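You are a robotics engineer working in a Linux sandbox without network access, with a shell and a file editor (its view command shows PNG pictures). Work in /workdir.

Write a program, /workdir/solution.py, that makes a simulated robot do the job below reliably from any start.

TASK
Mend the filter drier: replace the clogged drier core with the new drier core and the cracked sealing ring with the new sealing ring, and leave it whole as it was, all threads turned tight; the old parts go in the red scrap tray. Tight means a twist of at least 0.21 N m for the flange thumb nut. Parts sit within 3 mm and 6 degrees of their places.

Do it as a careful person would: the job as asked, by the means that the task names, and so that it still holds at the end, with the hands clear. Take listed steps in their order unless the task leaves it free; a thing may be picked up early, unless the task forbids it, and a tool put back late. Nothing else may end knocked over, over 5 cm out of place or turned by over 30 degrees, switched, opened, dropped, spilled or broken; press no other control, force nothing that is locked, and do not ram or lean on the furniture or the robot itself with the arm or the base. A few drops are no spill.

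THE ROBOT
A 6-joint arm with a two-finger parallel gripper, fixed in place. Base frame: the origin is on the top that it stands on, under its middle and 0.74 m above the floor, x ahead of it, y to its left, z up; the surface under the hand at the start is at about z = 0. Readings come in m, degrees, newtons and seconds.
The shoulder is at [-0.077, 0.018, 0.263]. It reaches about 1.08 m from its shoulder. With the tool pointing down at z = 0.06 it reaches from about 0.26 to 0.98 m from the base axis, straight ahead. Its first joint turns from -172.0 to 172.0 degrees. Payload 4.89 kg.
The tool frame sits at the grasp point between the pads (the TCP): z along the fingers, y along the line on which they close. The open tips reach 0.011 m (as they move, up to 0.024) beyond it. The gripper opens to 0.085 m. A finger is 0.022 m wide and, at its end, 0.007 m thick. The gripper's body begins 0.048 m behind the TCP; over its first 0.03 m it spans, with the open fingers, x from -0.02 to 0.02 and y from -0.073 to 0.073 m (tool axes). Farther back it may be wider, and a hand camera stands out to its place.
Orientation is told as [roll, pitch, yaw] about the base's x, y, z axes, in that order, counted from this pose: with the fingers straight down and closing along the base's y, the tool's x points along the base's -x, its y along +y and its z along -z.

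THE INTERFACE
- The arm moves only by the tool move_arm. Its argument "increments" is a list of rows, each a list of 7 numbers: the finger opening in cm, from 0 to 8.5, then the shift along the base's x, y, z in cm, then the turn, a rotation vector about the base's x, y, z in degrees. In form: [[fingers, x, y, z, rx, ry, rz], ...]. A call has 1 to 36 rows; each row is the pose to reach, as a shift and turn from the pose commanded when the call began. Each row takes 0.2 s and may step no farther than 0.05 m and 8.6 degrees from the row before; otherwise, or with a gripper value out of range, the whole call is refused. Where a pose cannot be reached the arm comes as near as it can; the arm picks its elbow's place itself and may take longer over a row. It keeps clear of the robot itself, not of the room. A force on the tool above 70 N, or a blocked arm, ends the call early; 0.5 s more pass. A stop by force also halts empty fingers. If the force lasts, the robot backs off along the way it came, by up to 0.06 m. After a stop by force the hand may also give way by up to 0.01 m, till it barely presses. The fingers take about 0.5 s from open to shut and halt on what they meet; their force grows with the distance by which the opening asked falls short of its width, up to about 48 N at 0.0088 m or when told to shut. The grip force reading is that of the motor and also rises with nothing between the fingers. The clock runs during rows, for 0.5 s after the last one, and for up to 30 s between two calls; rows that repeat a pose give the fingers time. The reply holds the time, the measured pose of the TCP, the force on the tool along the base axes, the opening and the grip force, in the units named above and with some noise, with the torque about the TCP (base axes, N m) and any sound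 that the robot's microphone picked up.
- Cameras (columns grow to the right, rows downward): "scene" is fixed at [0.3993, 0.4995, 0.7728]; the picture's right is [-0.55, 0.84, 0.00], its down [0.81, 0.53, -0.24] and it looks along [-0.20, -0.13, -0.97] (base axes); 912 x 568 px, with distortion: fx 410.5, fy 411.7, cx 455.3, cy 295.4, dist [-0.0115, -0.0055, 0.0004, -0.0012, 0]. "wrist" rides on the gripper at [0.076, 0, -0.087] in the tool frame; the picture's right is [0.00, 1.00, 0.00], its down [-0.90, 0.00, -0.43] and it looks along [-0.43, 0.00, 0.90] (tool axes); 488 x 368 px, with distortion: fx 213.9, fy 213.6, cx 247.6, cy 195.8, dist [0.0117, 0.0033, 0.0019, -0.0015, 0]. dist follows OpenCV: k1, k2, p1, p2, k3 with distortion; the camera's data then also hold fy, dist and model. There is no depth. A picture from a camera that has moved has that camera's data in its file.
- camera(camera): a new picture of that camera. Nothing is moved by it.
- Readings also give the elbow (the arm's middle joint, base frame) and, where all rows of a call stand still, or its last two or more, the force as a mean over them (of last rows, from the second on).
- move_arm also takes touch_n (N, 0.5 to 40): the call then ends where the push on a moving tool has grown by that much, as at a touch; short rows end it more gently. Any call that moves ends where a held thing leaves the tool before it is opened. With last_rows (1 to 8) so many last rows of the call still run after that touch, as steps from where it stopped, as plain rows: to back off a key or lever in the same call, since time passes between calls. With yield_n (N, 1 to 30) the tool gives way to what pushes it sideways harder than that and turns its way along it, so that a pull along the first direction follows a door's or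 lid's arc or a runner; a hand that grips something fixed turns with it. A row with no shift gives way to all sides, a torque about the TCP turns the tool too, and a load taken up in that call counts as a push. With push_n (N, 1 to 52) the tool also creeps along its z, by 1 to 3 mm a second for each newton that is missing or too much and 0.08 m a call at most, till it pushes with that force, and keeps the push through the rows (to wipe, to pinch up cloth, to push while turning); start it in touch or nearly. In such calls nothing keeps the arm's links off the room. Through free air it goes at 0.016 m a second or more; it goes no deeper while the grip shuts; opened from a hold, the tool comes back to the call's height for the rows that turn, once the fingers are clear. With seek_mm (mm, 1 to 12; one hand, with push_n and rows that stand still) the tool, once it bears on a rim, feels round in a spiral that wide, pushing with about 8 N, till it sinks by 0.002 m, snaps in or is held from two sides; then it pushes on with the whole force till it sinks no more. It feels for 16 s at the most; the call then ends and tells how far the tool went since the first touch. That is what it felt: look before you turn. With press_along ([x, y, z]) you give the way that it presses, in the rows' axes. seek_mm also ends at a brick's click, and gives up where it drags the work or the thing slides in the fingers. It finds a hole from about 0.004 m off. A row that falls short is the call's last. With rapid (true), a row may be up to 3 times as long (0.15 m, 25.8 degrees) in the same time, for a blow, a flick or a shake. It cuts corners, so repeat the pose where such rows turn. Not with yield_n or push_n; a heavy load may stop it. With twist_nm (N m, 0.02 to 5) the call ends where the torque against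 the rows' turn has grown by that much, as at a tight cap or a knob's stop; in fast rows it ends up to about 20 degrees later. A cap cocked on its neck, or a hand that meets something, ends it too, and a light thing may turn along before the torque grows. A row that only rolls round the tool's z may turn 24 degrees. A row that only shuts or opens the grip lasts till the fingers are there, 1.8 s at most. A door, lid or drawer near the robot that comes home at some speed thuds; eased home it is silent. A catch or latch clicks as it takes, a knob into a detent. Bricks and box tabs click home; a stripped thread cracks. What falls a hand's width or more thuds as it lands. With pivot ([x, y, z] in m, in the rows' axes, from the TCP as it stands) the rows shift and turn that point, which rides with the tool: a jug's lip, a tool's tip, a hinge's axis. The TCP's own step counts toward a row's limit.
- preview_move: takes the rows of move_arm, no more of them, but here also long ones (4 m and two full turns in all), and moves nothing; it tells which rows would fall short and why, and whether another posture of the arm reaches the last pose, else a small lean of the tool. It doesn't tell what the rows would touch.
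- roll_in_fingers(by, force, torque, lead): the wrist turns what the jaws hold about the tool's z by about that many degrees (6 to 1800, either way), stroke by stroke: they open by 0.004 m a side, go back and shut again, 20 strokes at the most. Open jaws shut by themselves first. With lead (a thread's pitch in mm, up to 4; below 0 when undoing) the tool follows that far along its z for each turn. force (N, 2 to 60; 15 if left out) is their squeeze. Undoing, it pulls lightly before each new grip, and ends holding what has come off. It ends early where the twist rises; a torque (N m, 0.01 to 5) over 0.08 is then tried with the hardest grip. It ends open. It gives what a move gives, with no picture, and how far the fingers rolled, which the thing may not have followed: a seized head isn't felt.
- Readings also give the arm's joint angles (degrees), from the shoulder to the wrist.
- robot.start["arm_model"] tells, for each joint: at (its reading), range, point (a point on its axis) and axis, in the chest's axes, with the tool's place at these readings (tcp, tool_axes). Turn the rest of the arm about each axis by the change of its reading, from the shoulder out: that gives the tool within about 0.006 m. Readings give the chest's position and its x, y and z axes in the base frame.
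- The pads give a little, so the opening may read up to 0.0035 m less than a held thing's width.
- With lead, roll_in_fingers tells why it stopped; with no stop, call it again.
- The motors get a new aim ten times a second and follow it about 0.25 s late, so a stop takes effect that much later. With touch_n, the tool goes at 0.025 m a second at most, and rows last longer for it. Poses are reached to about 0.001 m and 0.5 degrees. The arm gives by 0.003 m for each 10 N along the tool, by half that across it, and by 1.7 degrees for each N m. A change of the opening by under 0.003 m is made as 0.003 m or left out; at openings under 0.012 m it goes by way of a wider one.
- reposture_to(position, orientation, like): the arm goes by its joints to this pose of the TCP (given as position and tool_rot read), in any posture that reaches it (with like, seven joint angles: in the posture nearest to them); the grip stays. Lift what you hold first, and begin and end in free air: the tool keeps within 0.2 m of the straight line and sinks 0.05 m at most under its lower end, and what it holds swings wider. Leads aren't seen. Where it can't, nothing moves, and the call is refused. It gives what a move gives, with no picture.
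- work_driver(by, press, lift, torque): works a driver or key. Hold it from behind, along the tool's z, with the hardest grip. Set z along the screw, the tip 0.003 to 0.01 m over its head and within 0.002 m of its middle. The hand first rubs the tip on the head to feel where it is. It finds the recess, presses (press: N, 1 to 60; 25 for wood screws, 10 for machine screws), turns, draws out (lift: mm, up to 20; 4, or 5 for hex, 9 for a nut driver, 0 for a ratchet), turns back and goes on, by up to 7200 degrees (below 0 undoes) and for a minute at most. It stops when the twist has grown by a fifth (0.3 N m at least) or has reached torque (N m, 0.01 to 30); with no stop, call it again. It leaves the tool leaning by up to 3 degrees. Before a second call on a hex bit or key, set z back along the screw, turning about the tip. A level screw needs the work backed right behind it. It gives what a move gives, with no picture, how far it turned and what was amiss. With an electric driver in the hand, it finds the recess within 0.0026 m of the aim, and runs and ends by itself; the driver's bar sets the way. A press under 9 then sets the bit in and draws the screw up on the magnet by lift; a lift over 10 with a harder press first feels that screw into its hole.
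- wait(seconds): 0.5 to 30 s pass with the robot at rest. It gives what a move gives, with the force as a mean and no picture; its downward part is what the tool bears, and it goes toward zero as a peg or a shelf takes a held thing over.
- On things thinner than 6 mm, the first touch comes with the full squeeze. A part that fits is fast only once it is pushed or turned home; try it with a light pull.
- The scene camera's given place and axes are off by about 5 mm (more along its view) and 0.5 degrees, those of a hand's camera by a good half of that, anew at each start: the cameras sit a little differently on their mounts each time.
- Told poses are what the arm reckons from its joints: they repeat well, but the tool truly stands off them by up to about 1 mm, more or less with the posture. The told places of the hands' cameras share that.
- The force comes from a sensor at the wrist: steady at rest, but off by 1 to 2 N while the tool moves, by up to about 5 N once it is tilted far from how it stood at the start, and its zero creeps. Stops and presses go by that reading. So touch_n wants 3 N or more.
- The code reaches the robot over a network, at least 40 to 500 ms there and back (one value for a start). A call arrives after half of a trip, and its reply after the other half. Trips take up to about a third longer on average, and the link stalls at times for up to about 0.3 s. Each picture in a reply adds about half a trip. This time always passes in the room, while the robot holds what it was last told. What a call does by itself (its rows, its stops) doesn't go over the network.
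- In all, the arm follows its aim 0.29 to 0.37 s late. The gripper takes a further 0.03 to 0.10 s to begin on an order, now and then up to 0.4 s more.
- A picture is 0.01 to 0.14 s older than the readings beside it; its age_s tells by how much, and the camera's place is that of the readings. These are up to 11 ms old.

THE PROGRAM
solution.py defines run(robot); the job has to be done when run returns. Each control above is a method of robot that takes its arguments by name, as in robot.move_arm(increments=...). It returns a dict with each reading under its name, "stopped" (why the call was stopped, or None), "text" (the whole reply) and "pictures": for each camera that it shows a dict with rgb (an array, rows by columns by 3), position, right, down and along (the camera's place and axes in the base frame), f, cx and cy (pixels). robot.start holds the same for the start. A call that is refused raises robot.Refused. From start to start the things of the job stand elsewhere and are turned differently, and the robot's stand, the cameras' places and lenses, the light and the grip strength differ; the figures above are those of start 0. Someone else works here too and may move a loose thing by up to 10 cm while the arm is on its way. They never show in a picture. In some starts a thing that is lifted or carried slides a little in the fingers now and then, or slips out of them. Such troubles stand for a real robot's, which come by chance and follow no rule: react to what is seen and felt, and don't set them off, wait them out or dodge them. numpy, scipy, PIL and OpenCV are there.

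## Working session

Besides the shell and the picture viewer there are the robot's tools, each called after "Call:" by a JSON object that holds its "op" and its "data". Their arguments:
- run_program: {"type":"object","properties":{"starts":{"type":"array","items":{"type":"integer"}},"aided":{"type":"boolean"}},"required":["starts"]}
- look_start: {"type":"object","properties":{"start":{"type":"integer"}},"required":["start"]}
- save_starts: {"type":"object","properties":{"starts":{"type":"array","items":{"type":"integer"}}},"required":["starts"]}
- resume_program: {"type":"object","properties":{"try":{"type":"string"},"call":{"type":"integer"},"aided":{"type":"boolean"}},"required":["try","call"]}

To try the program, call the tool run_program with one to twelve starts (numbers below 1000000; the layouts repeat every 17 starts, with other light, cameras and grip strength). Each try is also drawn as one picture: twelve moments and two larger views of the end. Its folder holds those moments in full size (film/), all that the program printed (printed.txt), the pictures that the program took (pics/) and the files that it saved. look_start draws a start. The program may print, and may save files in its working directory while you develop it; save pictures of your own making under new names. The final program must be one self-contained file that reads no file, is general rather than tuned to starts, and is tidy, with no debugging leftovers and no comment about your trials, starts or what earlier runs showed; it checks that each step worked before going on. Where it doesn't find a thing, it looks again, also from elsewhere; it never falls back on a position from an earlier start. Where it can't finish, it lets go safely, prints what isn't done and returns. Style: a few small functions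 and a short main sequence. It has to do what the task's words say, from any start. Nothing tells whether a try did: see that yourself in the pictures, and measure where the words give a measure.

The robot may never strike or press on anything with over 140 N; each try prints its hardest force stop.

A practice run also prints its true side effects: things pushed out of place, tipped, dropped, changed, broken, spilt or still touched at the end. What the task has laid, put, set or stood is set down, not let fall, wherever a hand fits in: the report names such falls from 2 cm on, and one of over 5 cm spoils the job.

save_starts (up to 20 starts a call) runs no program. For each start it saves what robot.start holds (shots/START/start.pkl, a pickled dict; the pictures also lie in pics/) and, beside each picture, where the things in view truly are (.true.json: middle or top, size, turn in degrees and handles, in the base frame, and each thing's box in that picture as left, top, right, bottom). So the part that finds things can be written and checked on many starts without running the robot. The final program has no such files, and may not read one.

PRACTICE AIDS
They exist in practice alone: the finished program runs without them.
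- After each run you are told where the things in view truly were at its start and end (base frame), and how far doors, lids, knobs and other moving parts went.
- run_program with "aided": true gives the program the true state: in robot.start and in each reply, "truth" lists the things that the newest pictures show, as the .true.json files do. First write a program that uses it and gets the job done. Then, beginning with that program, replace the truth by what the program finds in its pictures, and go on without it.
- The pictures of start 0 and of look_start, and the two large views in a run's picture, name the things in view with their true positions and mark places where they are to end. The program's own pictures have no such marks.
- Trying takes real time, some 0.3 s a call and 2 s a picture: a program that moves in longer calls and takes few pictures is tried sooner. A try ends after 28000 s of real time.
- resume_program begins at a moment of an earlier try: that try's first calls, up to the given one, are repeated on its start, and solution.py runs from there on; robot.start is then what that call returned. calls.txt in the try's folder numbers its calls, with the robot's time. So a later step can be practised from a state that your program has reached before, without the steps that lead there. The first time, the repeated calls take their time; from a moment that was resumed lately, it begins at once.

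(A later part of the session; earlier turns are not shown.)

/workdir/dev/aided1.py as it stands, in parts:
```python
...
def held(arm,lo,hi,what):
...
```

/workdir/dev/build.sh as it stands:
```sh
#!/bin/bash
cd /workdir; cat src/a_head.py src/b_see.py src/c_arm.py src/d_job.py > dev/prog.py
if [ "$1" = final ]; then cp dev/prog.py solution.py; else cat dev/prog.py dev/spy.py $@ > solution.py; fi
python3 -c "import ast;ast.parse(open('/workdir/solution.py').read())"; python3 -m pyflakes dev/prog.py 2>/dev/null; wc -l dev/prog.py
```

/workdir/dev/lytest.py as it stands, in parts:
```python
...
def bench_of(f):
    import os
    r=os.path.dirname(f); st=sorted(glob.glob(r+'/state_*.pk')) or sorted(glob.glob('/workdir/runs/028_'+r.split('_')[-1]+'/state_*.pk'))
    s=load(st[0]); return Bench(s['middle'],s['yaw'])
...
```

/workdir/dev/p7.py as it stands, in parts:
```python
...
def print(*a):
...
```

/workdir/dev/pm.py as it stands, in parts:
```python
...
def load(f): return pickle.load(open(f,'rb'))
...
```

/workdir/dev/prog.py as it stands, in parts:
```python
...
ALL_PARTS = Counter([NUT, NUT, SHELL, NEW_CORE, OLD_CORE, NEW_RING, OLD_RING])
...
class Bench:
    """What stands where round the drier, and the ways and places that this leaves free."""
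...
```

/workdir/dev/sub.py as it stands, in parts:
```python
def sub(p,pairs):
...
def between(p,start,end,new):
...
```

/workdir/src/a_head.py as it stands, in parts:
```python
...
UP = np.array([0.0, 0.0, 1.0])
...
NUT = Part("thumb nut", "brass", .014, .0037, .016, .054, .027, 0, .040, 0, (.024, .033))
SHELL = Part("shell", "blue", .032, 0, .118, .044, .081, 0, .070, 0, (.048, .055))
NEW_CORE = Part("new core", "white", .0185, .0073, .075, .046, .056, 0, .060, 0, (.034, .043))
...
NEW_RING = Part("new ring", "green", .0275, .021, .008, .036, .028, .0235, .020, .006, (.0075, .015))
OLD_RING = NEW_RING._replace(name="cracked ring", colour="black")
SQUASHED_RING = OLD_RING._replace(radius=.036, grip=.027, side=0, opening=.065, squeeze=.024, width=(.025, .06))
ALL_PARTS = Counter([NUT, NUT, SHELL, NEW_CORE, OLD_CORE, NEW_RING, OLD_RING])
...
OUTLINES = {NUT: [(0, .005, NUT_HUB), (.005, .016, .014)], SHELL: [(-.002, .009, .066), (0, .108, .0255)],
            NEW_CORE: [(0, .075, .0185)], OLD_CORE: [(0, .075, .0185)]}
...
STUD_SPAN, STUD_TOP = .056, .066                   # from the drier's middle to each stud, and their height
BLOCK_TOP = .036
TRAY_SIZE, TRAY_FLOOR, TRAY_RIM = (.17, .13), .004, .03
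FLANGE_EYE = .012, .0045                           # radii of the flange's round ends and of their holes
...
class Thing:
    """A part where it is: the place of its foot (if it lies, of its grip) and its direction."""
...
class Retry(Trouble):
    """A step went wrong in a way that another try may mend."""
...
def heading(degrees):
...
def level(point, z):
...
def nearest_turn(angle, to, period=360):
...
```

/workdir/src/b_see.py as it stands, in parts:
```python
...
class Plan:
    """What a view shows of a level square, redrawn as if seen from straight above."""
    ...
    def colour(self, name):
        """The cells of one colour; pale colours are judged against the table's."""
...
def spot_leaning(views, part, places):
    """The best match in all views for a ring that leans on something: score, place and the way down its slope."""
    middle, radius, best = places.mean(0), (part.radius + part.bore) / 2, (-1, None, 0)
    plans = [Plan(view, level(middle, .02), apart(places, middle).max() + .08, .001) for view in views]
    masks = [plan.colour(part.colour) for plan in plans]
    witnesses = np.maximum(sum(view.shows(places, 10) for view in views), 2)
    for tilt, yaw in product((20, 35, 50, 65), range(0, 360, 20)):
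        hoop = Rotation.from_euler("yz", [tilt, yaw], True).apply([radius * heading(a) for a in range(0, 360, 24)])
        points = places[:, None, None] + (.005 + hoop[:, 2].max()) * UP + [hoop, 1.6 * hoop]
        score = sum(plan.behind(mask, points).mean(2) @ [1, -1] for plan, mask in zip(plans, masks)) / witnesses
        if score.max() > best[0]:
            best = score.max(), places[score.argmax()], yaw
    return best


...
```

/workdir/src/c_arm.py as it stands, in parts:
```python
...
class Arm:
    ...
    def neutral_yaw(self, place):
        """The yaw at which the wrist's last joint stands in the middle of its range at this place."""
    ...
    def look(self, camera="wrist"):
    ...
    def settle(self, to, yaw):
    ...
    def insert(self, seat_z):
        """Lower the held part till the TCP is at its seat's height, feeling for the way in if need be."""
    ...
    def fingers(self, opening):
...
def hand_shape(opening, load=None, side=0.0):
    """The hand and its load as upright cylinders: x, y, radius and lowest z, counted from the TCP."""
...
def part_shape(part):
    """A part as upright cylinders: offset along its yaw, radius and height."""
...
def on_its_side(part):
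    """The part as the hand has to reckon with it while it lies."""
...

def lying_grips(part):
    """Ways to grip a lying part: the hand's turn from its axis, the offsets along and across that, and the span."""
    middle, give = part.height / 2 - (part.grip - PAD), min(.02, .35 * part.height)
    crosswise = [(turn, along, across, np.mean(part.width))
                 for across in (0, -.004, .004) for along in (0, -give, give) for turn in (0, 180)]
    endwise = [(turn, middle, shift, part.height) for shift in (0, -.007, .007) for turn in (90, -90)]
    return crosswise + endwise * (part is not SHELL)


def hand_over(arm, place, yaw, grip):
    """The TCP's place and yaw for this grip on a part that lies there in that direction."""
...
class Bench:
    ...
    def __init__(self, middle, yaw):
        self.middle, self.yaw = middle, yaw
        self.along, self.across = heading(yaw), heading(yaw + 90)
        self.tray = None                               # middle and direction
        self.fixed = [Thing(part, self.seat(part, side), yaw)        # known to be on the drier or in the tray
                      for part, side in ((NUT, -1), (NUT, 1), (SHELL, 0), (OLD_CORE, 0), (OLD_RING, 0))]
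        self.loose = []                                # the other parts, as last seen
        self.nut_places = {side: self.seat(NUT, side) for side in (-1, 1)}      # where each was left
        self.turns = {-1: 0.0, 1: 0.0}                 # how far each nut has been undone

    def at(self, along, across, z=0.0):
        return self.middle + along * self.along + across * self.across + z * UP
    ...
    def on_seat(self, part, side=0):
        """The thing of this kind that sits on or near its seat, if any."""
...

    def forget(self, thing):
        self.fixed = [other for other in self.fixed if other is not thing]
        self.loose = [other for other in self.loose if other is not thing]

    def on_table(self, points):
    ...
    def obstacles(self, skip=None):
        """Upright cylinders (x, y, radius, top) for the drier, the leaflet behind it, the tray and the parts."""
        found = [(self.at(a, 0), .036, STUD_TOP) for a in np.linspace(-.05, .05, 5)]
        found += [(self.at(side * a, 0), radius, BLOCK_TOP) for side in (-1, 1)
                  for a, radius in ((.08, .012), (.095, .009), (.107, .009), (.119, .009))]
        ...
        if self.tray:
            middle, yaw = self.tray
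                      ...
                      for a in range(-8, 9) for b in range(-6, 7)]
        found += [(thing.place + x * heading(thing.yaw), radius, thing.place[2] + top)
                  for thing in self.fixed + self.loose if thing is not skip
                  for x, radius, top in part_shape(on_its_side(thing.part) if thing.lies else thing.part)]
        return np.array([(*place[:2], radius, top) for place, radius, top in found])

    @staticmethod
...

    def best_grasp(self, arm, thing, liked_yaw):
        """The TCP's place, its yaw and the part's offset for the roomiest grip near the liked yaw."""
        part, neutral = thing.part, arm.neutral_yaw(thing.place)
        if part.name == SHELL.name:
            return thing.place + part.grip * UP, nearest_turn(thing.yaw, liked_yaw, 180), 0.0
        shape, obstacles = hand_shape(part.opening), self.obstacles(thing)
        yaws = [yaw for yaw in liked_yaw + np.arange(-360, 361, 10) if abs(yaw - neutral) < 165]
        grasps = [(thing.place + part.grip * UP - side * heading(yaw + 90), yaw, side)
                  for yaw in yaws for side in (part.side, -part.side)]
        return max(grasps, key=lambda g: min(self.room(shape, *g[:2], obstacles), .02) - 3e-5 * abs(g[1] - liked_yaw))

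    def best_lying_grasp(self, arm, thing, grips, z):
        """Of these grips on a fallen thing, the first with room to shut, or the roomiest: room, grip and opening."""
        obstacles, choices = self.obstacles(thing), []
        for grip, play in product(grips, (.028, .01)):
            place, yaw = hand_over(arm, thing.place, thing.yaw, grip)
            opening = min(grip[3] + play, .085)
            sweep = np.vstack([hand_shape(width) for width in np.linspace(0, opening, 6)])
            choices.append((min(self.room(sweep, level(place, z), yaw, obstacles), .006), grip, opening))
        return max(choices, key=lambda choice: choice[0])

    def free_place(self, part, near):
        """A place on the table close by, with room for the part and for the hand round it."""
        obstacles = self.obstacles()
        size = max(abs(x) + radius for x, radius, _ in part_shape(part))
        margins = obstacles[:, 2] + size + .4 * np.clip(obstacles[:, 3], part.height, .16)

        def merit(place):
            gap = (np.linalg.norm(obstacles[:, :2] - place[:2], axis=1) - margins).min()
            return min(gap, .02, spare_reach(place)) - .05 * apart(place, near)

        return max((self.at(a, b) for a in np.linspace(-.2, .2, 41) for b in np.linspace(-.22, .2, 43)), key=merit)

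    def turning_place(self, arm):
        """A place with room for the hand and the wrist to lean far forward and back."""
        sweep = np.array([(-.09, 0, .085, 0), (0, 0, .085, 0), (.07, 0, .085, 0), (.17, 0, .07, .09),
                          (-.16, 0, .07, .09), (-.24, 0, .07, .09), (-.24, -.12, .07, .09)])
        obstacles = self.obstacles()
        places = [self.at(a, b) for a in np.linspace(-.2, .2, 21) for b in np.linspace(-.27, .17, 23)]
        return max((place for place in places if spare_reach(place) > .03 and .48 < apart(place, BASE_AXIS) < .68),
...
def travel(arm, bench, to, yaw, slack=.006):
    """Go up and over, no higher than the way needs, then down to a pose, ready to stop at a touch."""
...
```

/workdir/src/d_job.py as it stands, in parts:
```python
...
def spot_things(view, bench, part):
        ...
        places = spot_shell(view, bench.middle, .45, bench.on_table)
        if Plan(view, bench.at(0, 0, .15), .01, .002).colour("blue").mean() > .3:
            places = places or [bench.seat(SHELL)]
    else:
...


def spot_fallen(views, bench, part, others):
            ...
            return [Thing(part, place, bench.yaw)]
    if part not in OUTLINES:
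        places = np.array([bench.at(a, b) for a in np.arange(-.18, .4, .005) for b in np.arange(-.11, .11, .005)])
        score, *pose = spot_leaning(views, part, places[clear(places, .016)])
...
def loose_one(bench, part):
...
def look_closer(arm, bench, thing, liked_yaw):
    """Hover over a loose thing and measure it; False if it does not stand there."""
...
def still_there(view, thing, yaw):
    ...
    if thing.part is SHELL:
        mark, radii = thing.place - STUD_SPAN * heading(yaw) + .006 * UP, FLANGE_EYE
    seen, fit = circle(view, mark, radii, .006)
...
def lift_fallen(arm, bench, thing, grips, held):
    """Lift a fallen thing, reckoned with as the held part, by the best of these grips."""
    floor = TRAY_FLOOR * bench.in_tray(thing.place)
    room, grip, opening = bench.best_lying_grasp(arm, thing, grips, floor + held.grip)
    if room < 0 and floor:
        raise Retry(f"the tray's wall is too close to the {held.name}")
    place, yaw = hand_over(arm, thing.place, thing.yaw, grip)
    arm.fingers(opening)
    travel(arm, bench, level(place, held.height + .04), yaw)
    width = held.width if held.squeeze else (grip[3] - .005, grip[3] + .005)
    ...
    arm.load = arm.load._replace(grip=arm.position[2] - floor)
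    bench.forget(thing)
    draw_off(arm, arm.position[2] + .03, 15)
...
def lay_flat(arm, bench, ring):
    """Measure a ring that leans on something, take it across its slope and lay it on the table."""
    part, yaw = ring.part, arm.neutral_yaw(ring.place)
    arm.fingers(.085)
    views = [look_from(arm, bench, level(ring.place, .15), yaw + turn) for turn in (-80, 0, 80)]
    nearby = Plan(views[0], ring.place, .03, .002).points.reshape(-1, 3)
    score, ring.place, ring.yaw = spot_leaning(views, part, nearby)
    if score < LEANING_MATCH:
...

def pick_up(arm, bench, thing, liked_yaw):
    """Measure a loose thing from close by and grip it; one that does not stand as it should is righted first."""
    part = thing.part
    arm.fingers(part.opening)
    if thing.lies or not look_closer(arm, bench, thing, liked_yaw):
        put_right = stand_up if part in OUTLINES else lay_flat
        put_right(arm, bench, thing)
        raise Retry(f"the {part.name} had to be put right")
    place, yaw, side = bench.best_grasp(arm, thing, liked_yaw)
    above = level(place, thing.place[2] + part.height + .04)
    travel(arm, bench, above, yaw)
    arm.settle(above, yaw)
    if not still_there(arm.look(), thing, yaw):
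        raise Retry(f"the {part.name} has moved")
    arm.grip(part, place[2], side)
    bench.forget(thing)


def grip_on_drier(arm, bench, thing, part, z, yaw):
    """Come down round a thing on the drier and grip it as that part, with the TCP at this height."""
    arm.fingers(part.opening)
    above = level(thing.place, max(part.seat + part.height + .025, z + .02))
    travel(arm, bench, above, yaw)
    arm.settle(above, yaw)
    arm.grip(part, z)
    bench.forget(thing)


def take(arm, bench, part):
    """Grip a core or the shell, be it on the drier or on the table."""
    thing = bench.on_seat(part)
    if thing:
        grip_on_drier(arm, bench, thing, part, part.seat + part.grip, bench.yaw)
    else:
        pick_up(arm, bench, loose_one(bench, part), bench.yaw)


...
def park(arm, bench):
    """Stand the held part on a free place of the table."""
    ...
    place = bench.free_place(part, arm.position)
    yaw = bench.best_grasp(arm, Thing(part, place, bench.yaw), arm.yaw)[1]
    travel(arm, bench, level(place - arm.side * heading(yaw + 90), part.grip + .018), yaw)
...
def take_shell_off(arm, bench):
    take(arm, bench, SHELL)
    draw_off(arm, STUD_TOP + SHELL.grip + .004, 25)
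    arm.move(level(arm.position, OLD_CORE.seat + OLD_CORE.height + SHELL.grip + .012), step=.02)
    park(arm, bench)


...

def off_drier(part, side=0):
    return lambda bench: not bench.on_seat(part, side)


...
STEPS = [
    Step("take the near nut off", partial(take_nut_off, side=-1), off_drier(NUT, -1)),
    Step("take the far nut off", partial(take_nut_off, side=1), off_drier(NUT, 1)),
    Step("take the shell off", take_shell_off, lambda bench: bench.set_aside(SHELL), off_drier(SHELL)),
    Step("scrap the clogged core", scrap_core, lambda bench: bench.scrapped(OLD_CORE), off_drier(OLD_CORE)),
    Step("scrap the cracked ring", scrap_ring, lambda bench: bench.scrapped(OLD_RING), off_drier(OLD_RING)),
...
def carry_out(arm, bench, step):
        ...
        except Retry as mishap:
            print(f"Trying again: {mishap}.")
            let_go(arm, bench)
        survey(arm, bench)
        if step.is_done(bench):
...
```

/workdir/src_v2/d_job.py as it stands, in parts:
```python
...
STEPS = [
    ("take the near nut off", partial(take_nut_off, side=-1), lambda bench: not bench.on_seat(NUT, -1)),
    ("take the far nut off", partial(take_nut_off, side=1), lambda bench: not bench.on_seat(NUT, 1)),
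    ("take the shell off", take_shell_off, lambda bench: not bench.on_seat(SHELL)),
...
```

```bash
cd /workdir && python3 dev/lf.py 050 522 'grip/|draw_off|park|>>>|!!!' 90 400 | cut -c1-130 | head -50; ls dev; head -c 600 runs/050_start521/calls.txt; wc -l runs/050_start521/calls.txt
```

```text
90 grip_on_/grip/feel 0,0,125 y0 F[0,0,0] w69.9 f0 shell(0,0,103 t0) 
91 grip_on_/grip/fingers 0,0,125 y0 F[-1,0,1] w51.2 f45 shell(0,0,103 t0) 
92 take_she/draw_off/feel 1,-1,151 y0 F[0,0,-4] w51.2 f44 shell(1,-1,129 t1) 
94 travel/rise/move 0,0,229 y0 F[0,0,-4] w51.2 f44 shell(0,0,207 t0) 
!!! dropping shell at [236. 583. 229.]
95 park/travel/move 86,-134,228 y0 F[0,-1,0] w60.5 f0 
>>> shell slipped.
116 lift_fal/grip/feel 48,-82,48 y120 F[0,-1,0] w79.6 f0 shell(51,-80,39 t61) 
117 lift_fal/grip/fingers 48,-82,49 y120 F[-1,-1,2] w51.2 f45 shell(48,-82,39 t61) 
118 lift_fal/draw_off/feel 48,-81,78 y120 F[0,0,-6] w51.2 f45 shell(48,-81,68 t61) 
129 quarter_/grip/feel -194,-281,41 y-63 F[0,-1,3] w82.8 f0 shell(-197,-280,18 t86) 
130 quarter_/grip/fingers -193,-283,49 y-63 F[0,-4,23] w50.4 f44 shell(-192,-283,18 t86) 
>>> hand did not get to [0.451 0.346 0.091].
132 travel/rise/move -195,-279,98 y-62 F[0,0,-5] w50.4 f44 shell(-194,-281,68 t38) 
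133 park/travel/move -190,-220,100 y0 F[0,0,-5] w50.4 f43 shell(-189,-221,68 t38) 
134 park/set_down/feel -190,-220,81 y0 F[0,1,-4] w50.4 f44 shell(-189,-220,50 t39) STOP
135 set_down/release/fingers -190,-220,81 y0 F[0,0,0] w70.5 f0 shell(-177,-221,29 t86) 
136 set_down/rise/move -190,-220,168 y0 F[-1,0,-1] w70.5 f0 
150 grip_on_/grip/feel 0,0,102 y0 F[1,0,0] w60.5 f0 core(1,0,84 t0) 
151 grip_on_/grip/fingers 0,0,102 y0 F[0,0,0] w36.8 f44 core(1,0,84 t0) 
152 scrap_co/draw_off/feel 0,0,134 y0 F[0,0,-1] w36.8 f44 core(1,0,116 t0) 
176 grip_on_/grip/feel 0,0,57 y0 F[-1,0,0] w65.3 f0 ring(-1,0,40 t0) 
177 grip_on_/grip/fingers 0,0,57 y0 F[-1,0,1] w55.3 f45 ring(-1,-1,40 t0) 
!!! dropping cracked ring at [169. 650. 216.]
>>> cracked ring slipped.
200 pick_up/grip/feel 110,88,34 y30 F[0,0,0] w20.0 f0 ring(119,65,12 t20) STOP
>>> cracked ring was not gripped.
222 pick_up/grip/feel 105,84,34 y40 F[-1,0,1] w20.0 f0 ring(121,65,13 t20) STOP
>>> cracked ring was not gripped.
244 pick_up/grip/feel 104,82,34 y40 F[0,0,1] w20.0 f0 ring(122,64,13 t19) STOP
>>> cracked ring was not gripped.
262 pick_up/grip/feel 106,83,34 y40 F[-1,0,2] w20.0 f0 ring(122,64,13 t19) STOP
>>> cracked ring was not gripped.
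294 lift_fal/grip/feel 126,62,28 y-50 F[-1,0,1] w85.2 f0 nut(129,60,8 t0) ring(123,64,12 t19) 
295 lift_fal/grip/fingers 126,62,28 y-50 F[0,0,1] w57.2 f45 nut(130,61,8 t0) ring(125,64,13 t18) 
296 lift_fal/draw_off/feel 126,62,57 y-50 F[0,1,-1] w29.6 f21 nut(136,61,8 t0) ring(125,63,40 t25) 
297 travel/rise/move 126,63,85 y-50 F[0,1,0] w29.6 f21 ring(126,63,68 t25) 
298 park/travel/move 70,130,85 y-50 F[0,0,0] w29.6 f21 ring(69,131,67 t25) 
299 park/travel/move 70,129,46 y-50 F[-1,0,0] w29.6 f21 ring(70,129,28 t25) 
300 park/set_down/feel 70,129,33 y-50 F[0,0,0] w29.6 f22 ring(70,129,15 t23) STOP
301 set_down/release/fingers 70,130,33 y-50 F[0,0,0] w83.2 f0 ring(73,126,4 t0) 
302 set_down/rise/move 70,129,105 y-50 F[0,0,0] w83.2 f0 
>>> cracked ring had to be put right.
322 pick_up/grip/feel 78,151,28 y-20 F[-1,0,0] w20.4 f0 ring(73,127,3 t0) 
323 pick_up/grip/fingers 77,151,29 y-20 F[-1,0,1] w9.6 f29 ring(70,129,4 t0) 
348 pick_up/grip/feel -17,-145,29 y0 F[0,0,1] w20.4 f0 ring(-16,-122,4 t0) 
349 pick_up/grip/fingers -17,-145,29 y0 F[0,0,1] w9.6 f28 ring(-17,-123,4 t0) 
374 pick_up/grip/feel -62,158,55 y-20 F[0,0,0] w60.5 f0 core(-62,158,38 t0) 
375 pick_up/grip/fingers -62,158,55 y-20 F[0,0,1] w38.0 f44 core(-62,158,38 t0) 
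!!! dropping new core at [ 43. 489. 149.]
aided1.py
aided_lib.py
base.py
build.sh
check.py
crop.py
data.py
e1.py
e10.py
e11.py
e12.py
e13.py
e14.py
e15.py
e2.py
e3.py
e4.py
e5.py
e6.py
e7.py
e8.py
e9.py
fptest.py
guess.py
guess2.py
layouts.py
lf.py
lg.sh
lytest.py
lyvis.py
lyvis2.py
mont.py
mounts.pkl
nutcrops.py
nuttest.py
nutup.py
p1.py
p2.py
p3.py
p4.py
p5.py
p6.py
p7.py
pm.py
prog.py
quiet.py
resume.py
see.py
sheet.py
show.sh
spy.py
starts.py
state.py
sub.py
t1.py
t2.py
t3.py
t4.py
t5.py
t6.py
t7.py
t8.py
t_lean.py
t_lie.py
t_lie2.py
vis.py
1 0.3 s camera
2 8.0 s move_arm
3 8.4 s camera
4 13.4 s move_arm
5 23.1 s move_arm
6 23.5 s camera
7 26.0 s move_arm
8 26.5 s camera
9 28.4 s move_arm
10 28.8 s camera
11 32.5 s move_arm
12 36.0 s move_arm
13 36.5 s camera
14 38.5 s move_arm
15 38.9 s camera
16 41.7 s move_arm
17 42.1 s camera
18 45.9 s move_arm
19 48.8 s move_arm
20 53.1 s move_arm
21 54.3 s move_arm
22 56.2 s move_arm
23 66.7 s move_arm
24 77.0 s move_arm
25 87.3 s move_arm
26 97.8 s move_arm
27 108.0 s move_arm
28 109.3 s move_arm
29 119.4 s move_arm
30 129.6 s move_arm
31 139.9 s move_arm
32 150.0 s move_arm
33 151.3 s mov890 runs/050_start521/calls.txt
```

```bash
cd /workdir && cp -r src src_v3 && python3 - <<'E'
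import sys; sys.path.insert(0,'dev')
from sub import *
sub('src/c_arm.py',[
("""        self.turns = {-1: 0.0, 1: 0.0}                 # how far each nut has been undone
""","""        self.turns = {-1: 0.0, 1: 0.0}                 # how far each nut has been undone
        self.mishaps = []                              # the hand's poses at mishaps since its last good grip
"""),
("""    def forget(self, thing):
        self.fixed = [other for other in self.fixed if other is not thing]
        self.loose = [other for other in self.loose if other is not thing]
""","""    def gripped(self, thing):
        self.fixed = [other for other in self.fixed if other is not thing]
        self.loose = [other for other in self.loose if other is not thing]
        self.mishaps = []

    def doubt(self, place, yaw):
        \"\"\"How much room a grip is worth less for each time that one like it has failed.\"\"\"
        return .01 * sum(np.linalg.norm((place - then) * [1, 1, .4]) < .018
                         and abs(nearest_turn(yaw - yaw_then, 0, 180)) < 25 for then, yaw_then in self.mishaps)
"""),
("""        found += [(thing.place + x * heading(thing.yaw), radius, thing.place[2] + top)
                  for thing in self.fixed + self.loose if thing is not skip
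                  for x, radius, top in part_shape(on_its_side(thing.part) if thing.lies else thing.part)]
        return np.array([(*place[:2], radius, top) for place, radius, top in found])
""","""        return np.vstack([(*place[:2], radius, top) for place, radius, top in found]
                         + [as_obstacle(thing) for thing in self.fixed + self.loose if thing is not skip])
"""),
("""def lying_grips(part):
""","""def as_obstacle(thing):
    return np.array([(*(thing.place + x * heading(thing.yaw))[:2], radius, thing.place[2] + top)
                     for x, radius, top in part_shape(on_its_side(thing.part) if thing.lies else thing.part)])


def lying_grips(part):
"""),
])
between('src/c_arm.py',"    def best_grasp(self","    def free_place(self",'''    def best_grasp(self, arm, thing, liked_yaw):
        """The TCP's place, its yaw and the part's offset for the roomiest grip near the liked yaw."""
        part, neutral, ample = thing.part, arm.neutral_yaw(thing.place), .02
        if part.name == SHELL.name:
            liked_yaw, ample = nearest_turn(thing.yaw, liked_yaw, 180), .008
        shape, obstacles = hand_shape(part.opening), self.obstacles(thing)

        def merit(grasp):
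            place, yaw, _ = grasp
            room = min(self.room(shape, place, yaw, obstacles), ample)
            return room - self.doubt(place, yaw) - 3e-5 * abs(yaw - liked_yaw)

        yaws = [yaw for yaw in liked_yaw + np.arange(-360, 361, 10) if abs(yaw - neutral) < 165]
        return max(((thing.place + part.grip * UP - side * heading(yaw + 90), yaw, side)
                    for yaw in yaws for side in (part.side, -part.side)), key=merit)

    def best_lying_grasp(self, arm, thing, grips, z):
        """Of these grips on a fallen thing, the first with room to shut, or the roomiest, and the opening for it."""
        obstacles, choices = self.obstacles(thing), []
        for grip, play in product(grips, (.028, .01)):
            place, yaw = hand_over(arm, level(thing.place, z), thing.yaw, grip)
            opening = min(grip[3] + play, .085)
            sweep = np.vstack([hand_shape(width) for width in np.linspace(0, opening, 6)])
            room = min(self.room(sweep, place, yaw, obstacles), .006)
            in_tray = [self.in_tray(place + side * (opening / 2 + .003) * heading(yaw + 90)) for side in (-1, 1)]
            if not any(in_tray) or all(in_tray) and room >= 0:
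                choices.append((room - self.doubt(place, yaw), grip, opening))
        if not choices:
            raise Retry(f"the tray's wall is too close to the {thing.part.name}")
        return max(choices, key=lambda choice: choice[0])[1:]

    def crowding(self, arm, thing):
        """A taller thing on the table that all but touches this one or leaves the hand no room at it, if any."""
        part, (place, yaw, side) = thing.part, self.best_grasp(arm, thing, self.yaw)
        shape = hand_shape(part.opening, part._replace(radius=part.radius + .005), side)
        taller = [other for other in self.loose if other.part.height > part.height and other.place[2] == 0]
        return next((other for other in taller if self.room(shape, place, yaw, as_obstacle(other)) < 0), None)

''')
sub('src/b_see.py',[("product((20, 35, 50, 65), range(0, 360, 20))","product((5, 20, 35, 50, 65, 85), range(0, 360, 20))")])
s=open('src/d_job.py').read().replace('bench.forget(','bench.gripped('); open('src/d_job.py','w').write(s)
sub('src/d_job.py',[
("""        if Plan(view, bench.at(0, 0, .15), .01, .002).colour("blue").mean() > .3:
""","""        from_the_side = abs((view.eye - bench.middle) @ bench.along) < .05
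        if from_the_side and Plan(view, bench.at(0, 0, .15), .01, .002).colour("blue").mean() > .3:
"""),
("""thing.place - STUD_SPAN * heading(yaw) + .006 * UP, FLANGE_EYE""","""thing.place - STUD_SPAN * heading(nearest_turn(thing.yaw, yaw, 180)) + .006 * UP, FLANGE_EYE"""),
("""    floor = TRAY_FLOOR * bench.in_tray(thing.place)
    room, grip, opening = bench.best_lying_grasp(arm, thing, grips, floor + held.grip)
    if room < 0 and floor:
        raise Retry(f"the tray's wall is too close to the {held.name}")
""","""    floor = max(thing.place[2], TRAY_FLOOR * bench.in_tray(thing.place))
    grip, opening = bench.best_lying_grasp(arm, thing, grips, floor + held.grip)
"""),
("level(place, held.height + .04), yaw)","level(place, floor + held.height + .04), yaw)"),
("""    \"\"\"Measure a ring that leans on something, take it across its slope and lay it on the table.\"\"\"
""","""    \"\"\"Measure a ring that leans or lies on something, take it across its slope and lay it on the table.\"\"\"
"""),
("""    nearby = Plan(views[0], ring.place, .03, .002).points.reshape(-1, 3)
""","""    shifts = np.arange(-.03, .031, .0025)
    nearby = level(ring.place, 0) + list(product(shifts, shifts, np.linspace(0, BLOCK_TOP - .003, 4)))
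"""),
])
between('src/d_job.py',"def pick_up(","def grip_on_drier(",'''def pick_up(arm, bench, thing, liked_yaw):
    """Measure a loose thing from close by and grip it; returns by how much the hand is turned against it.

    What crowds it is moved and what has fallen is put right first. The remedies take turns while tries fail.
    """
    part, remedy = thing.part, len(bench.mishaps) % 3
    neighbour = bench.crowding(arm, thing)
    if neighbour and remedy == 0:
        pick_up(arm, bench, neighbour, liked_yaw)
        park(arm, bench)
    arm.fingers(part.opening)
    awkward = thing.lies or part in RINGS and (remedy == 2 or thing.place[2] == BLOCK_TOP)
    if awkward or not look_closer(arm, bench, thing, liked_yaw):
        put_right = lay_flat if part in RINGS else stand_up
        put_right(arm, bench, thing)
        raise Retry(f"the {part.name} had to be put right")
    place, yaw, side = bench.best_grasp(arm, thing, liked_yaw)
    above = level(place, thing.place[2] + part.height + .04)
    travel(arm, bench, above, yaw)
    arm.settle(above, yaw)
    if not still_there(arm.look(), thing, yaw):
        raise Retry(f"the {part.name} has moved")
    arm.grip(part, place[2], side)
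    bench.gripped(thing)
    return nearest_turn(yaw - thing.yaw, 0, 180)


''')
sub('src/d_job.py',[
("""    \"\"\"Grip a core or the shell, be it on the drier or on the table.\"\"\"
    thing = bench.on_seat(part)
    if thing:
        grip_on_drier(arm, bench, thing, part, part.seat + part.grip, bench.yaw)
    else:
        pick_up(arm, bench, loose_one(bench, part), bench.yaw)
""","""    \"\"\"Grip a core or the shell, on the table or the drier; returns the hand's yaw that sets it square to the drier.\"\"\"
    thing = bench.on_seat(part)
    if not thing:
        return bench.yaw + pick_up(arm, bench, loose_one(bench, part), bench.yaw)
    grip_on_drier(arm, bench, thing, part, part.seat + part.grip, bench.yaw)
    return bench.yaw
"""),
("Thing(part, place, bench.yaw), arm.yaw)[1]","Thing(part, place, arm.yaw), arm.yaw)[1]"),
("""    take(arm, bench, SHELL)
    above = bench.at(0, 0, NEW_CORE.seat + NEW_CORE.height + SHELL.grip + .008)
    travel(arm, bench, above, bench.yaw)
    arm.settle(above, bench.yaw)
""","""    yaw = take(arm, bench, SHELL)
    above = bench.at(0, 0, NEW_CORE.seat + NEW_CORE.height + SHELL.grip + .008)
    travel(arm, bench, above, yaw)
    arm.settle(above, yaw)
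"""),
("""            print(f"Trying again: {mishap}.")
""","""            print(f"Trying again: {mishap}.")
            bench.mishaps.append((arm.position, arm.yaw))
"""),
("    if part not in OUTLINES:\n        places = np.array","    if part in RINGS:\n        places = np.array"),
("""def off_drier(part, side=0):
    return lambda bench: not bench.on_seat(part, side)
""","""def off_drier(part):
    return lambda bench: all(thing.place[2] < BLOCK_TOP for thing in bench.fixed + bench.loose if thing.part is part)
"""),
("off_drier(NUT, -1)),","lambda bench: not bench.on_seat(NUT, -1)),"),
("off_drier(NUT, 1)),","lambda bench: not bench.on_seat(NUT, 1)),"),
])
sub('src/a_head.py',[("SQUASHED_RING = OLD","RINGS = NEW_RING, OLD_RING\nSQUASHED_RING = OLD")])
E
cat dev/resume.py; dev/build.sh; ls runs/050_start52{1,4,6,9}/state*
```

```text
"""resume.py RUN START CALL -> dev/state.py (restores bench at that step marker)"""
import sys,pickle,glob,numpy as np
run,start,call=sys.argv[1:4]
d=pickle.load(open(glob.glob(f'/workdir/runs/{run}*_start{start}/state_{int(call):03d}.pk')[0],'rb'))
L=lambda x: np.array(x).tolist()
open('/workdir/dev/state.py','w').write(f'''
def find_drier(arm):
    arm.mount=np.array({L(d['mount'])}); arm.opening={float(d['opening'])}
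    b=Bench(np.array({L(d['middle'])}),{float(d['yaw'])})
    P={{p.name:p for p in ALL_PARTS}}
    b.fixed=[Thing(P[n],np.array(p),y) for n,p,y in {[(n,p,float(y)) for n,p,y in d['fixed']]}]
    b.nut_places={{k:np.array(v) for k,v in { {k:L(v) for k,v in d['nut_places'].items()} }.items()}}
    b.turns={ {k:float(v) for k,v in d['turns'].items()} }
    return b
ALL_STEPS=list(STEPS)
STEPS[:]=STEPS[[s[0] for s in STEPS].index({d['step']!r}):]
''')
print(d['step'])
1240 dev/prog.py
runs/050_start521/state_017.pk
runs/050_start521/state_046.pk
runs/050_start521/state_082.pk
runs/050_start521/state_112.pk
runs/050_start521/state_131.pk
runs/050_start521/state_546.pk
runs/050_start521/state_637.pk
runs/050_start521/state_669.pk
runs/050_start521/state_771.pk
runs/050_start524/state_019.pk
runs/050_start524/state_062.pk
runs/050_start524/state_106.pk
runs/050_start524/state_133.pk
runs/050_start524/state_162.pk
runs/050_start524/state_213.pk
runs/050_start526/state_018.pk
runs/050_start526/state_050.pk
runs/050_start526/state_092.pk
runs/050_start526/state_108.pk
runs/050_start526/state_127.pk
runs/050_start526/state_157.pk
runs/050_start526/state_194.pk
runs/050_start526/state_231.pk
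runs/050_start529/state_017.pk
runs/050_start529/state_052.pk
runs/050_start529/state_080.pk
runs/050_start529/state_099.pk
runs/050_start529/state_132.pk
runs/050_start529/state_506.pk
runs/050_start529/state_530.pk
```

```bash
cd /workdir && cat > dev/resume2.py <<'E'
"""resume2.py NSTEPS RUN:START:CALL ... -> dev/state.py (restores the bench for whichever moment is resumed)"""
import sys,pickle,glob,numpy as np
L=lambda x: np.array(x).tolist()
out=[]
for a in sys.argv[2:]:
    run,start,call=a.split(':'); r=f'/workdir/runs/{run}_start{start}'
    f=max(f for f in glob.glob(r+'/state_*.pk') if int(f[-6:-3])<=int(call)); d=pickle.load(open(f,'rb'))
    clock=float(open(r+'/calls.txt').read().split('\n')[int(call)-1].split()[1])
    out.append(dict(clock=clock,mount=L(d['mount']),middle=L(d['middle']),yaw=float(d['yaw']),fixed=[(n,p,float(y)) for n,p,y in d['fixed']],
        nut={k:L(v) for k,v in d['nut_places'].items()},turns={k:float(v) for k,v in d['turns'].items()},step=d['step']))
    print(a,clock,d['step'])
open('/workdir/dev/state.py','w').write(f'''
MOMENTS={out!r}
def find_drier(arm):
    d=min(MOMENTS,key=lambda m:abs(m['clock']-arm.state['clock']))
    arm.mount=np.array(d['mount']); arm.opening=.06
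    b=Bench(np.array(d['middle']),d['yaw'])
    P={{p.name:p for p in ALL_PARTS}}
    b.fixed=[Thing(P[n],np.array(p),y) for n,p,y in d['fixed']]
    b.nut_places={{k:np.array(v) for k,v in d['nut'].items()}}
    b.turns=d['turns']
    i=[s[0] for s in STEPS].index(d['step']); STEPS[:]=STEPS[i:i+{sys.argv[1]}]
    return b
''')
E
python3 dev/lf.py 050 526 'let_go|>>>' 231 260 | head -8; python3 dev/lf.py 050 521 'let_go|>>>' 131 150 | head -5; python3 dev/lf.py 050 522 'let_go|>>>' 177 190 | head -5;  python3 dev/lf.py 050 529 'let_go|>>>' 366 380 | head -5
```

```text
>>> shell slipped.
244 let_go/release/fingers 0,0,229 y0 F[0,0,1] w60.5 f0 
245 let_go/fingers 0,0,229 y0 F[0,0,1] w60.5 f0 
>>> shell was not gripped.
255 let_go/release/fingers 5,-78,93 y0 F[-1,1,1] w70.4 f0 shell(5,-77,59 t0) 
256 let_go/rise/move 4,-78,200 y0 F[0,0,0] w70.4 f0 
257 let_go/fingers 5,-78,200 y0 F[0,1,0] w60.5 f0 
>>> cracked ring slipped.
140 let_go/release/fingers 186,1,121 y0 F[1,1,-1] w38.9 f0 
141 let_go/rise/move 187,1,200 y0 F[1,1,0] w38.9 f0 
142 let_go/fingers 187,1,200 y0 F[1,1,0] w59.5 f0 
>>> cracked ring slipped.
181 let_go/release/fingers 185,1,216 y0 F[-1,0,0] w38.0 f0 
182 let_go/fingers 185,1,216 y0 F[-1,0,0] w60.1 f0 
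>>> cracked ring slipped.
370 let_go/release/fingers 21,120,131 y100 F[-1,1,-1] w42.2 f4 ring(22,108,120 t73) 
371 let_go/rise/move 20,120,201 y100 F[-1,0,-1] w41.4 f3 ring(22,108,187 t72) 
372 let_go/fingers 20,120,201 y100 F[-1,1,-1] w60.4 f0 
```

```bash
cd /workdir && python3 dev/resume2.py 1 050:524:213 050:526:245 050:521:142 050:529:143 050:522:182 && dev/build.sh dev/state.py
```

```text
050:524:213 684.6 fit the new ring
050:526:245 675.6 fit the shell
050:521:142 549.2 scrap the cracked ring
050:529:143 502.4 scrap the cracked ring
050:522:182 573.8 scrap the cracked ring
1240 dev/prog.py
```

Call:
{"op": "resume_program", "data": {"try": "050_start524", "call": 213, "aided": true}}

```text
start 524: the program ran to its end; ended at 702 s after 10 calls; force stops 0; side effects: none; picture: runs/051_start524/film.png
truly, at the start (base frame, m): new drier core middle [0.266, 0.396, 0.038], turned 37.0 degrees; new sealing ring middle [0.169, 0.33, 0.004], turned -84.0 degrees; drier shell middle [0.17, 0.49, 0.103], turned 90.0 degrees; flange thumb nut middle [0.17, 0.434, 0.058], turned 90.0 degrees; flange thumb nut middle [0.17, 0.546, 0.058], turned 90.0 degrees; scrap top [0.17, 0.75, 0.004], turned 90.0 degrees
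truly, at the end (base frame, m): new drier core middle [0.266, 0.396, 0.038], turned 37.0 degrees; new sealing ring middle [0.17, 0.33, 0.004], turned -84.0 degrees; drier shell middle [0.35, 0.531, 0.059], turned 90.0 degrees; flange thumb nut middle [0.172, 0.326, 0.014], turned -168.0 degrees; flange thumb nut middle [0.1, 0.609, 0.008], turned -127.0 degrees; clogged drier core middle [0.169, 0.786, 0.042], turned 90.0 degrees; cracked sealing ring middle [0.169, 0.711, 0.008], turned 90.0 degrees; scrap top [0.17, 0.75, 0.004], turned 90.0 degrees; red scrap tray middle [0.17, 0.75, 0.015], turned 90.0 degrees
CRASH Traceback (most recent call last):
  File "solution.py", line 1287, in run
    try: _run(Spy(robot))
         ~~~~^^^^^^^^^^^^
  File "solution.py", line 1229, in run
    survey(arm, bench)
    ~~~~~~^^^^^^^^^^^^
  File "solution.py", line 1274, in survey
    _survey(arm,bench,*a,**k)
    ~~~~~~~^^^^^^^^^^^^^^^^^^
  File "solution.py", line 803, in survey
    bench.follow_tray(tray)
    ~~~~~~~~~~~~~~~~~^^^^^^
  File "solution.py", line 560, in follow_tray
    thing.place = thing.place + pose[0] - self.tray[0]
                                          ~~~~~~~~~^^^
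TypeError: 'NoneType' object is not subscriptable
```

Call:
{"op": "resume_program", "data": {"try": "050_start526", "call": 245, "aided": true}}

```text
start 526: the program ran to its end; ended at 679 s after 2 calls; force stops 0; side effects: none; picture: runs/052_start526/film.png
truly, at the start (base frame, m): new drier core middle [0.333, -0.414, 0.038], turned -4.0 degrees; new sealing ring middle [0.412, -0.725, 0.004], turned 127.0 degrees; drier shell middle [0.28, -0.59, 0.103], turned -90.0 degrees; flange thumb nut middle [0.28, -0.534, 0.058], turned -90.0 degrees; flange thumb nut middle [0.28, -0.646, 0.058], turned -90.0 degrees; scrap top [0.28, -0.85, 0.004], turned -90.0 degrees
truly, at the end (base frame, m): new drier core middle [0.28, -0.591, 0.084], turned -2.0 degrees; new sealing ring middle [0.28, -0.59, 0.04], turned 132.0 degrees; drier shell middle [0.202, -0.594, 0.059], turned -90.0 degrees; flange thumb nut middle [0.221, -0.46, 0.008], turned 141.0 degrees; flange thumb nut middle [0.208, -0.71, 0.008], turned 40.0 degrees; clogged drier core middle [0.281, -0.877, 0.042], turned -90.0 degrees; cracked sealing ring middle [0.278, -0.811, 0.008], turned -87.0 degrees; scrap top [0.28, -0.85, 0.004], turned -90.0 degrees; red scrap tray middle [0.28, -0.85, 0.015], turned -90.0 degrees
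CRASH Traceback (most recent call last):
  File "solution.py", line 1287, in run
    try: _run(Spy(robot))
         ~~~~^^^^^^^^^^^^
  File "solution.py", line 1229, in run
    survey(arm, bench)
    ~~~~~~^^^^^^^^^^^^
  File "solution.py", line 1274, in survey
    _survey(arm,bench,*a,**k)
    ~~~~~~~^^^^^^^^^^^^^^^^^^
  File "solution.py", line 803, in survey
    bench.follow_tray(tray)
    ~~~~~~~~~~~~~~~~~^^^^^^
  File "solution.py", line 560, in follow_tray
    thing.place = thing.place + pose[0] - self.tray[0]
                                          ~~~~~~~~~^^^
TypeError: 'NoneType' object is not subscriptable
```

Call:
{"op": "resume_program", "data": {"try": "050_start521", "call": 142, "aided": true}}

```text
start 521: the program ran to its end; ended at 573 s after 11 calls; force stops 0; side effects: none; picture: runs/053_start521/film.png
truly, at the start (base frame, m): new drier core middle [0.449, 0.035, 0.038], turned -163.0 degrees; new sealing ring middle [0.517, -0.395, 0.004], turned 1.0 degrees; drier shell middle [0.615, -0.219, 0.103], turned -45.0 degrees; flange thumb nut middle [0.576, -0.179, 0.058], turned -45.0 degrees; flange thumb nut middle [0.655, -0.259, 0.058], turned -45.0 degrees; cracked sealing ring middle [0.615, -0.219, 0.04], turned -45.0 degrees; scrap top [0.799, -0.403, 0.004], turned -45.0 degrees; drier leaflet middle [0.872, 0.038, 0.243], turned -45.0 degrees
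truly, at the end (base frame, m): new drier core middle [0.449, 0.035, 0.038], turned -163.0 degrees; new sealing ring middle [0.517, -0.395, 0.004], turned 1.0 degrees; drier shell middle [0.402, -0.262, 0.059], turned -45.0 degrees; flange thumb nut middle [0.568, 0.0, 0.008], turned -175.0 degrees; flange thumb nut middle [0.665, -0.354, 0.008], turned 77.0 degrees; clogged drier core middle [0.826, -0.429, 0.042], turned -46.0 degrees; cracked sealing ring middle [0.663, -0.272, 0.041], turned -64.0 degrees; scrap top [0.799, -0.403, 0.004], turned -45.0 degrees; red scrap tray middle [0.799, -0.403, 0.015], turned -45.0 degrees
CRASH Traceback (most recent call last):
  File "solution.py", line 1287, in run
    try: _run(Spy(robot))
         ~~~~^^^^^^^^^^^^
  File "solution.py", line 1229, in run
    survey(arm, bench)
    ~~~~~~^^^^^^^^^^^^
  File "solution.py", line 1274, in survey
    _survey(arm,bench,*a,**k)
    ~~~~~~~^^^^^^^^^^^^^^^^^^
  File "solution.py", line 803, in survey
    bench.follow_tray(tray)
    ~~~~~~~~~~~~~~~~~^^^^^^
  File "solution.py", line 560, in follow_tray
    thing.place = thing.place + pose[0] - self.tray[0]
                                          ~~~~~~~~~^^^
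TypeError: 'NoneType' object is not subscriptable
```

Call:
{"op": "resume_program", "data": {"try": "050_start529", "call": 143, "aided": true}}

```text
start 529: the program ran to its end; ended at 522 s after 9 calls; force stops 0; side effects: none; picture: runs/054_start529/film.png
truly, at the start (base frame, m): new drier core middle [0.11, 0.72, 0.038], turned 1.0 degrees; new sealing ring middle [0.31, 0.449, 0.004], turned -85.0 degrees; drier shell middle [0.22, 0.59, 0.103], turned 90.0 degrees; flange thumb nut middle [0.22, 0.534, 0.058], turned 90.0 degrees; flange thumb nut middle [0.22, 0.646, 0.058], turned 90.0 degrees; scrap top [0.22, 0.85, 0.004], turned 90.0 degrees; drier leaflet middle [-0.144, 0.59, 0.243], turned 90.0 degrees
truly, at the end (base frame, m): new drier core middle [0.11, 0.72, 0.038], turned 1.0 degrees; new sealing ring middle [0.31, 0.449, 0.004], turned -85.0 degrees; drier shell middle [0.4, 0.592, 0.059], turned 91.0 degrees; flange thumb nut middle [0.161, 0.459, 0.008], turned -130.0 degrees; flange thumb nut middle [0.228, 0.748, 0.008], turned -105.0 degrees; clogged drier core middle [0.219, 0.891, 0.042], turned 90.0 degrees; cracked sealing ring middle [0.211, 0.732, 0.022], turned 89.0 degrees; scrap top [0.22, 0.853, 0.004], turned 90.0 degrees; red scrap tray middle [0.22, 0.853, 0.015], turned 90.0 degrees; drier leaflet middle [-0.144, 0.59, 0.243], turned 90.0 degrees
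CRASH Traceback (most recent call last):
  File "solution.py", line 1287, in run
    try: _run(Spy(robot))
         ~~~~^^^^^^^^^^^^
  File "solution.py", line 1229, in run
    survey(arm, bench)
    ~~~~~~^^^^^^^^^^^^
  File "solution.py", line 1274, in survey
    _survey(arm,bench,*a,**k)
    ~~~~~~~^^^^^^^^^^^^^^^^^^
  File "solution.py", line 803, in survey
    bench.follow_tray(tray)
    ~~~~~~~~~~~~~~~~~^^^^^^
  File "solution.py", line 560, in follow_tray
    thing.place = thing.place + pose[0] - self.tray[0]
                                          ~~~~~~~~~^^^
TypeError: 'NoneType' object is not subscriptable
```

```bash
cd /workdir && sed -i "s/^    b.turns=d\['turns'\]$/    b.turns=d['turns']; b.tray=b.at(.26,0),b.yaw/" dev/resume2.py && python3 dev/resume2.py 1 050:524:213 050:526:245 050:521:142 050:529:143 050:522:182 && grep -c 'b.tray' dev/state.py && dev/build.sh dev/state.py
```

```text
050:524:213 684.6 fit the new ring
050:526:245 675.6 fit the shell
050:521:142 549.2 scrap the cracked ring
050:529:143 502.4 scrap the cracked ring
050:522:182 573.8 scrap the cracked ring
1
1240 dev/prog.py
```

Call:
{"op": "resume_program", "data": {"try": "050_start524", "call": 213, "aided": true}}

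```text
start 524: the program ran to its end; ended at 915 s after 125 calls; force stops 0; side effects: none; picture: runs/055_start524/film.png
truly, at the start (base frame, m): new drier core middle [0.266, 0.396, 0.038], turned 37.0 degrees; new sealing ring middle [0.169, 0.33, 0.004], turned -84.0 degrees; drier shell middle [0.17, 0.49, 0.103], turned 90.0 degrees; flange thumb nut middle [0.17, 0.434, 0.058], turned 90.0 degrees; flange thumb nut middle [0.17, 0.546, 0.058], turned 90.0 degrees; scrap top [0.17, 0.75, 0.004], turned 90.0 degrees
truly, at the end (base frame, m): new drier core middle [0.266, 0.396, 0.038], turned 37.0 degrees; new sealing ring middle [0.17, 0.49, 0.04], turned -60.0 degrees; drier shell middle [0.35, 0.531, 0.059], turned 90.0 degrees; flange thumb nut middle [0.049, 0.433, 0.014], turned 136.0 degrees; flange thumb nut middle [0.1, 0.609, 0.008], turned -127.0 degrees; clogged drier core middle [0.169, 0.786, 0.042], turned 90.0 degrees; cracked sealing ring middle [0.169, 0.711, 0.008], turned 90.0 degrees; scrap top [0.17, 0.75, 0.004], turned 90.0 degrees; red scrap tray middle [0.17, 0.75, 0.015], turned 90.0 degrees
Trying again: the thumb nut is not where it was.
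Trying again: the hand did not get to [0.149 0.337 0.048].
Trying again: the new ring slipped.
Not done: take the near nut off, take the far nut off, take the shell off, scrap the clogged core, scrap the cracked ring, fit the new core, fit the shell, tighten the far nut, tighten the near nut.
```

Call:
{"op": "resume_program", "data": {"try": "050_start526", "call": 245, "aided": true}}

```text
start 526: the program ran to its end; ended at 731 s after 27 calls; force stops 0; side effects: none; picture: runs/056_start526/film.png
truly, at the start (base frame, m): new drier core middle [0.333, -0.414, 0.038], turned -4.0 degrees; new sealing ring middle [0.412, -0.725, 0.004], turned 127.0 degrees; drier shell middle [0.28, -0.59, 0.103], turned -90.0 degrees; flange thumb nut middle [0.28, -0.534, 0.058], turned -90.0 degrees; flange thumb nut middle [0.28, -0.646, 0.058], turned -90.0 degrees; scrap top [0.28, -0.85, 0.004], turned -90.0 degrees
truly, at the end (base frame, m): drier shell middle [0.281, -0.59, 0.103], turned -90.0 degrees; flange thumb nut middle [0.221, -0.46, 0.008], turned 141.0 degrees; flange thumb nut middle [0.208, -0.71, 0.008], turned 40.0 degrees; clogged drier core middle [0.281, -0.877, 0.042], turned -90.0 degrees; cracked sealing ring middle [0.278, -0.811, 0.008], turned -87.0 degrees; scrap top [0.28, -0.85, 0.004], turned -90.0 degrees; red scrap tray middle [0.28, -0.85, 0.015], turned -90.0 degrees
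Not done: take the near nut off, take the far nut off, take the shell off, scrap the clogged core, scrap the cracked ring, fit the new ring, fit the new core, tighten the far nut, tighten the near nut.
```

Call:
{"op": "resume_program", "data": {"try": "050_start521", "call": 142, "aided": true}}

```text
start 521: the program ran to its end; ended at 593 s after 19 calls; force stops 3, the hardest at 94 N; side effects: none; picture: runs/057_start521/film.png
truly, at the start (base frame, m): new drier core middle [0.449, 0.035, 0.038], turned -163.0 degrees; new sealing ring middle [0.517, -0.395, 0.004], turned 1.0 degrees; drier shell middle [0.615, -0.219, 0.103], turned -45.0 degrees; flange thumb nut middle [0.576, -0.179, 0.058], turned -45.0 degrees; flange thumb nut middle [0.655, -0.259, 0.058], turned -45.0 degrees; cracked sealing ring middle [0.615, -0.219, 0.04], turned -45.0 degrees; scrap top [0.799, -0.403, 0.004], turned -45.0 degrees; drier leaflet middle [0.872, 0.038, 0.243], turned -45.0 degrees
truly, at the end (base frame, m): new drier core middle [0.449, 0.035, 0.038], turned -163.0 degrees; new sealing ring middle [0.517, -0.395, 0.004], turned 1.0 degrees; drier shell middle [0.402, -0.262, 0.059], turned -45.0 degrees; flange thumb nut middle [0.568, 0.0, 0.008], turned -175.0 degrees; flange thumb nut middle [0.665, -0.354, 0.008], turned 77.0 degrees; clogged drier core middle [0.826, -0.429, 0.042], turned -46.0 degrees; cracked sealing ring middle [0.663, -0.272, 0.041], turned -64.0 degrees; scrap top [0.799, -0.403, 0.004], turned -45.0 degrees; red scrap tray middle [0.799, -0.403, 0.015], turned -45.0 degrees; drier leaflet middle [0.872, 0.038, 0.243], turned -45.0 degrees
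Trying again: the hand did not get to [ 0.615 -0.219  0.105].
Stopped: the hand did not get to [ 0.615 -0.219  0.12 ].
Not clear of the work: the hand did not get to [ 0.615 -0.219  0.12 ].
Not done: take the near nut off, take the far nut off, take the shell off, scrap the clogged core, scrap the cracked ring, fit the new ring, fit the new core, fit the shell, tighten the far nut, tighten the near nut.
```

Call:
{"op": "resume_program", "data": {"try": "050_start529", "call": 143, "aided": true}}

```text
start 529: the program ran to its end; ended at 541 s after 17 calls; force stops 3, the hardest at 110 N; side effects: none; picture: runs/058_start529/film.png
truly, at the start (base frame, m): new drier core middle [0.11, 0.72, 0.038], turned 1.0 degrees; new sealing ring middle [0.31, 0.449, 0.004], turned -85.0 degrees; drier shell middle [0.22, 0.59, 0.103], turned 90.0 degrees; flange thumb nut middle [0.22, 0.534, 0.058], turned 90.0 degrees; flange thumb nut middle [0.22, 0.646, 0.058], turned 90.0 degrees; scrap top [0.22, 0.85, 0.004], turned 90.0 degrees; drier leaflet middle [-0.144, 0.59, 0.243], turned 90.0 degrees
truly, at the end (base frame, m): new drier core middle [0.11, 0.72, 0.038], turned 1.0 degrees; new sealing ring middle [0.31, 0.449, 0.004], turned -85.0 degrees; drier shell middle [0.4, 0.592, 0.059], turned 91.0 degrees; flange thumb nut middle [0.161, 0.459, 0.008], turned -130.0 degrees; flange thumb nut middle [0.228, 0.748, 0.008], turned -105.0 degrees; clogged drier core middle [0.219, 0.891, 0.042], turned 90.0 degrees; cracked sealing ring middle [0.211, 0.732, 0.022], turned 89.0 degrees; scrap top [0.22, 0.853, 0.004], turned 90.0 degrees; red scrap tray middle [0.22, 0.853, 0.015], turned 90.0 degrees; drier leaflet middle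 [-0.144, 0.59, 0.243], turned 90.0 degrees
Trying again: the hand did not get to [0.22  0.59  0.105].
Stopped: the hand did not get to [0.22 0.59 0.12].
Not clear of the work: the hand did not get to [0.22 0.59 0.12].
Not done: take the near nut off, take the far nut off, take the shell off, scrap the clogged core, scrap the cracked ring, fit the new ring, fit the new core, fit the shell, tighten the far nut, tighten the near nut.
```

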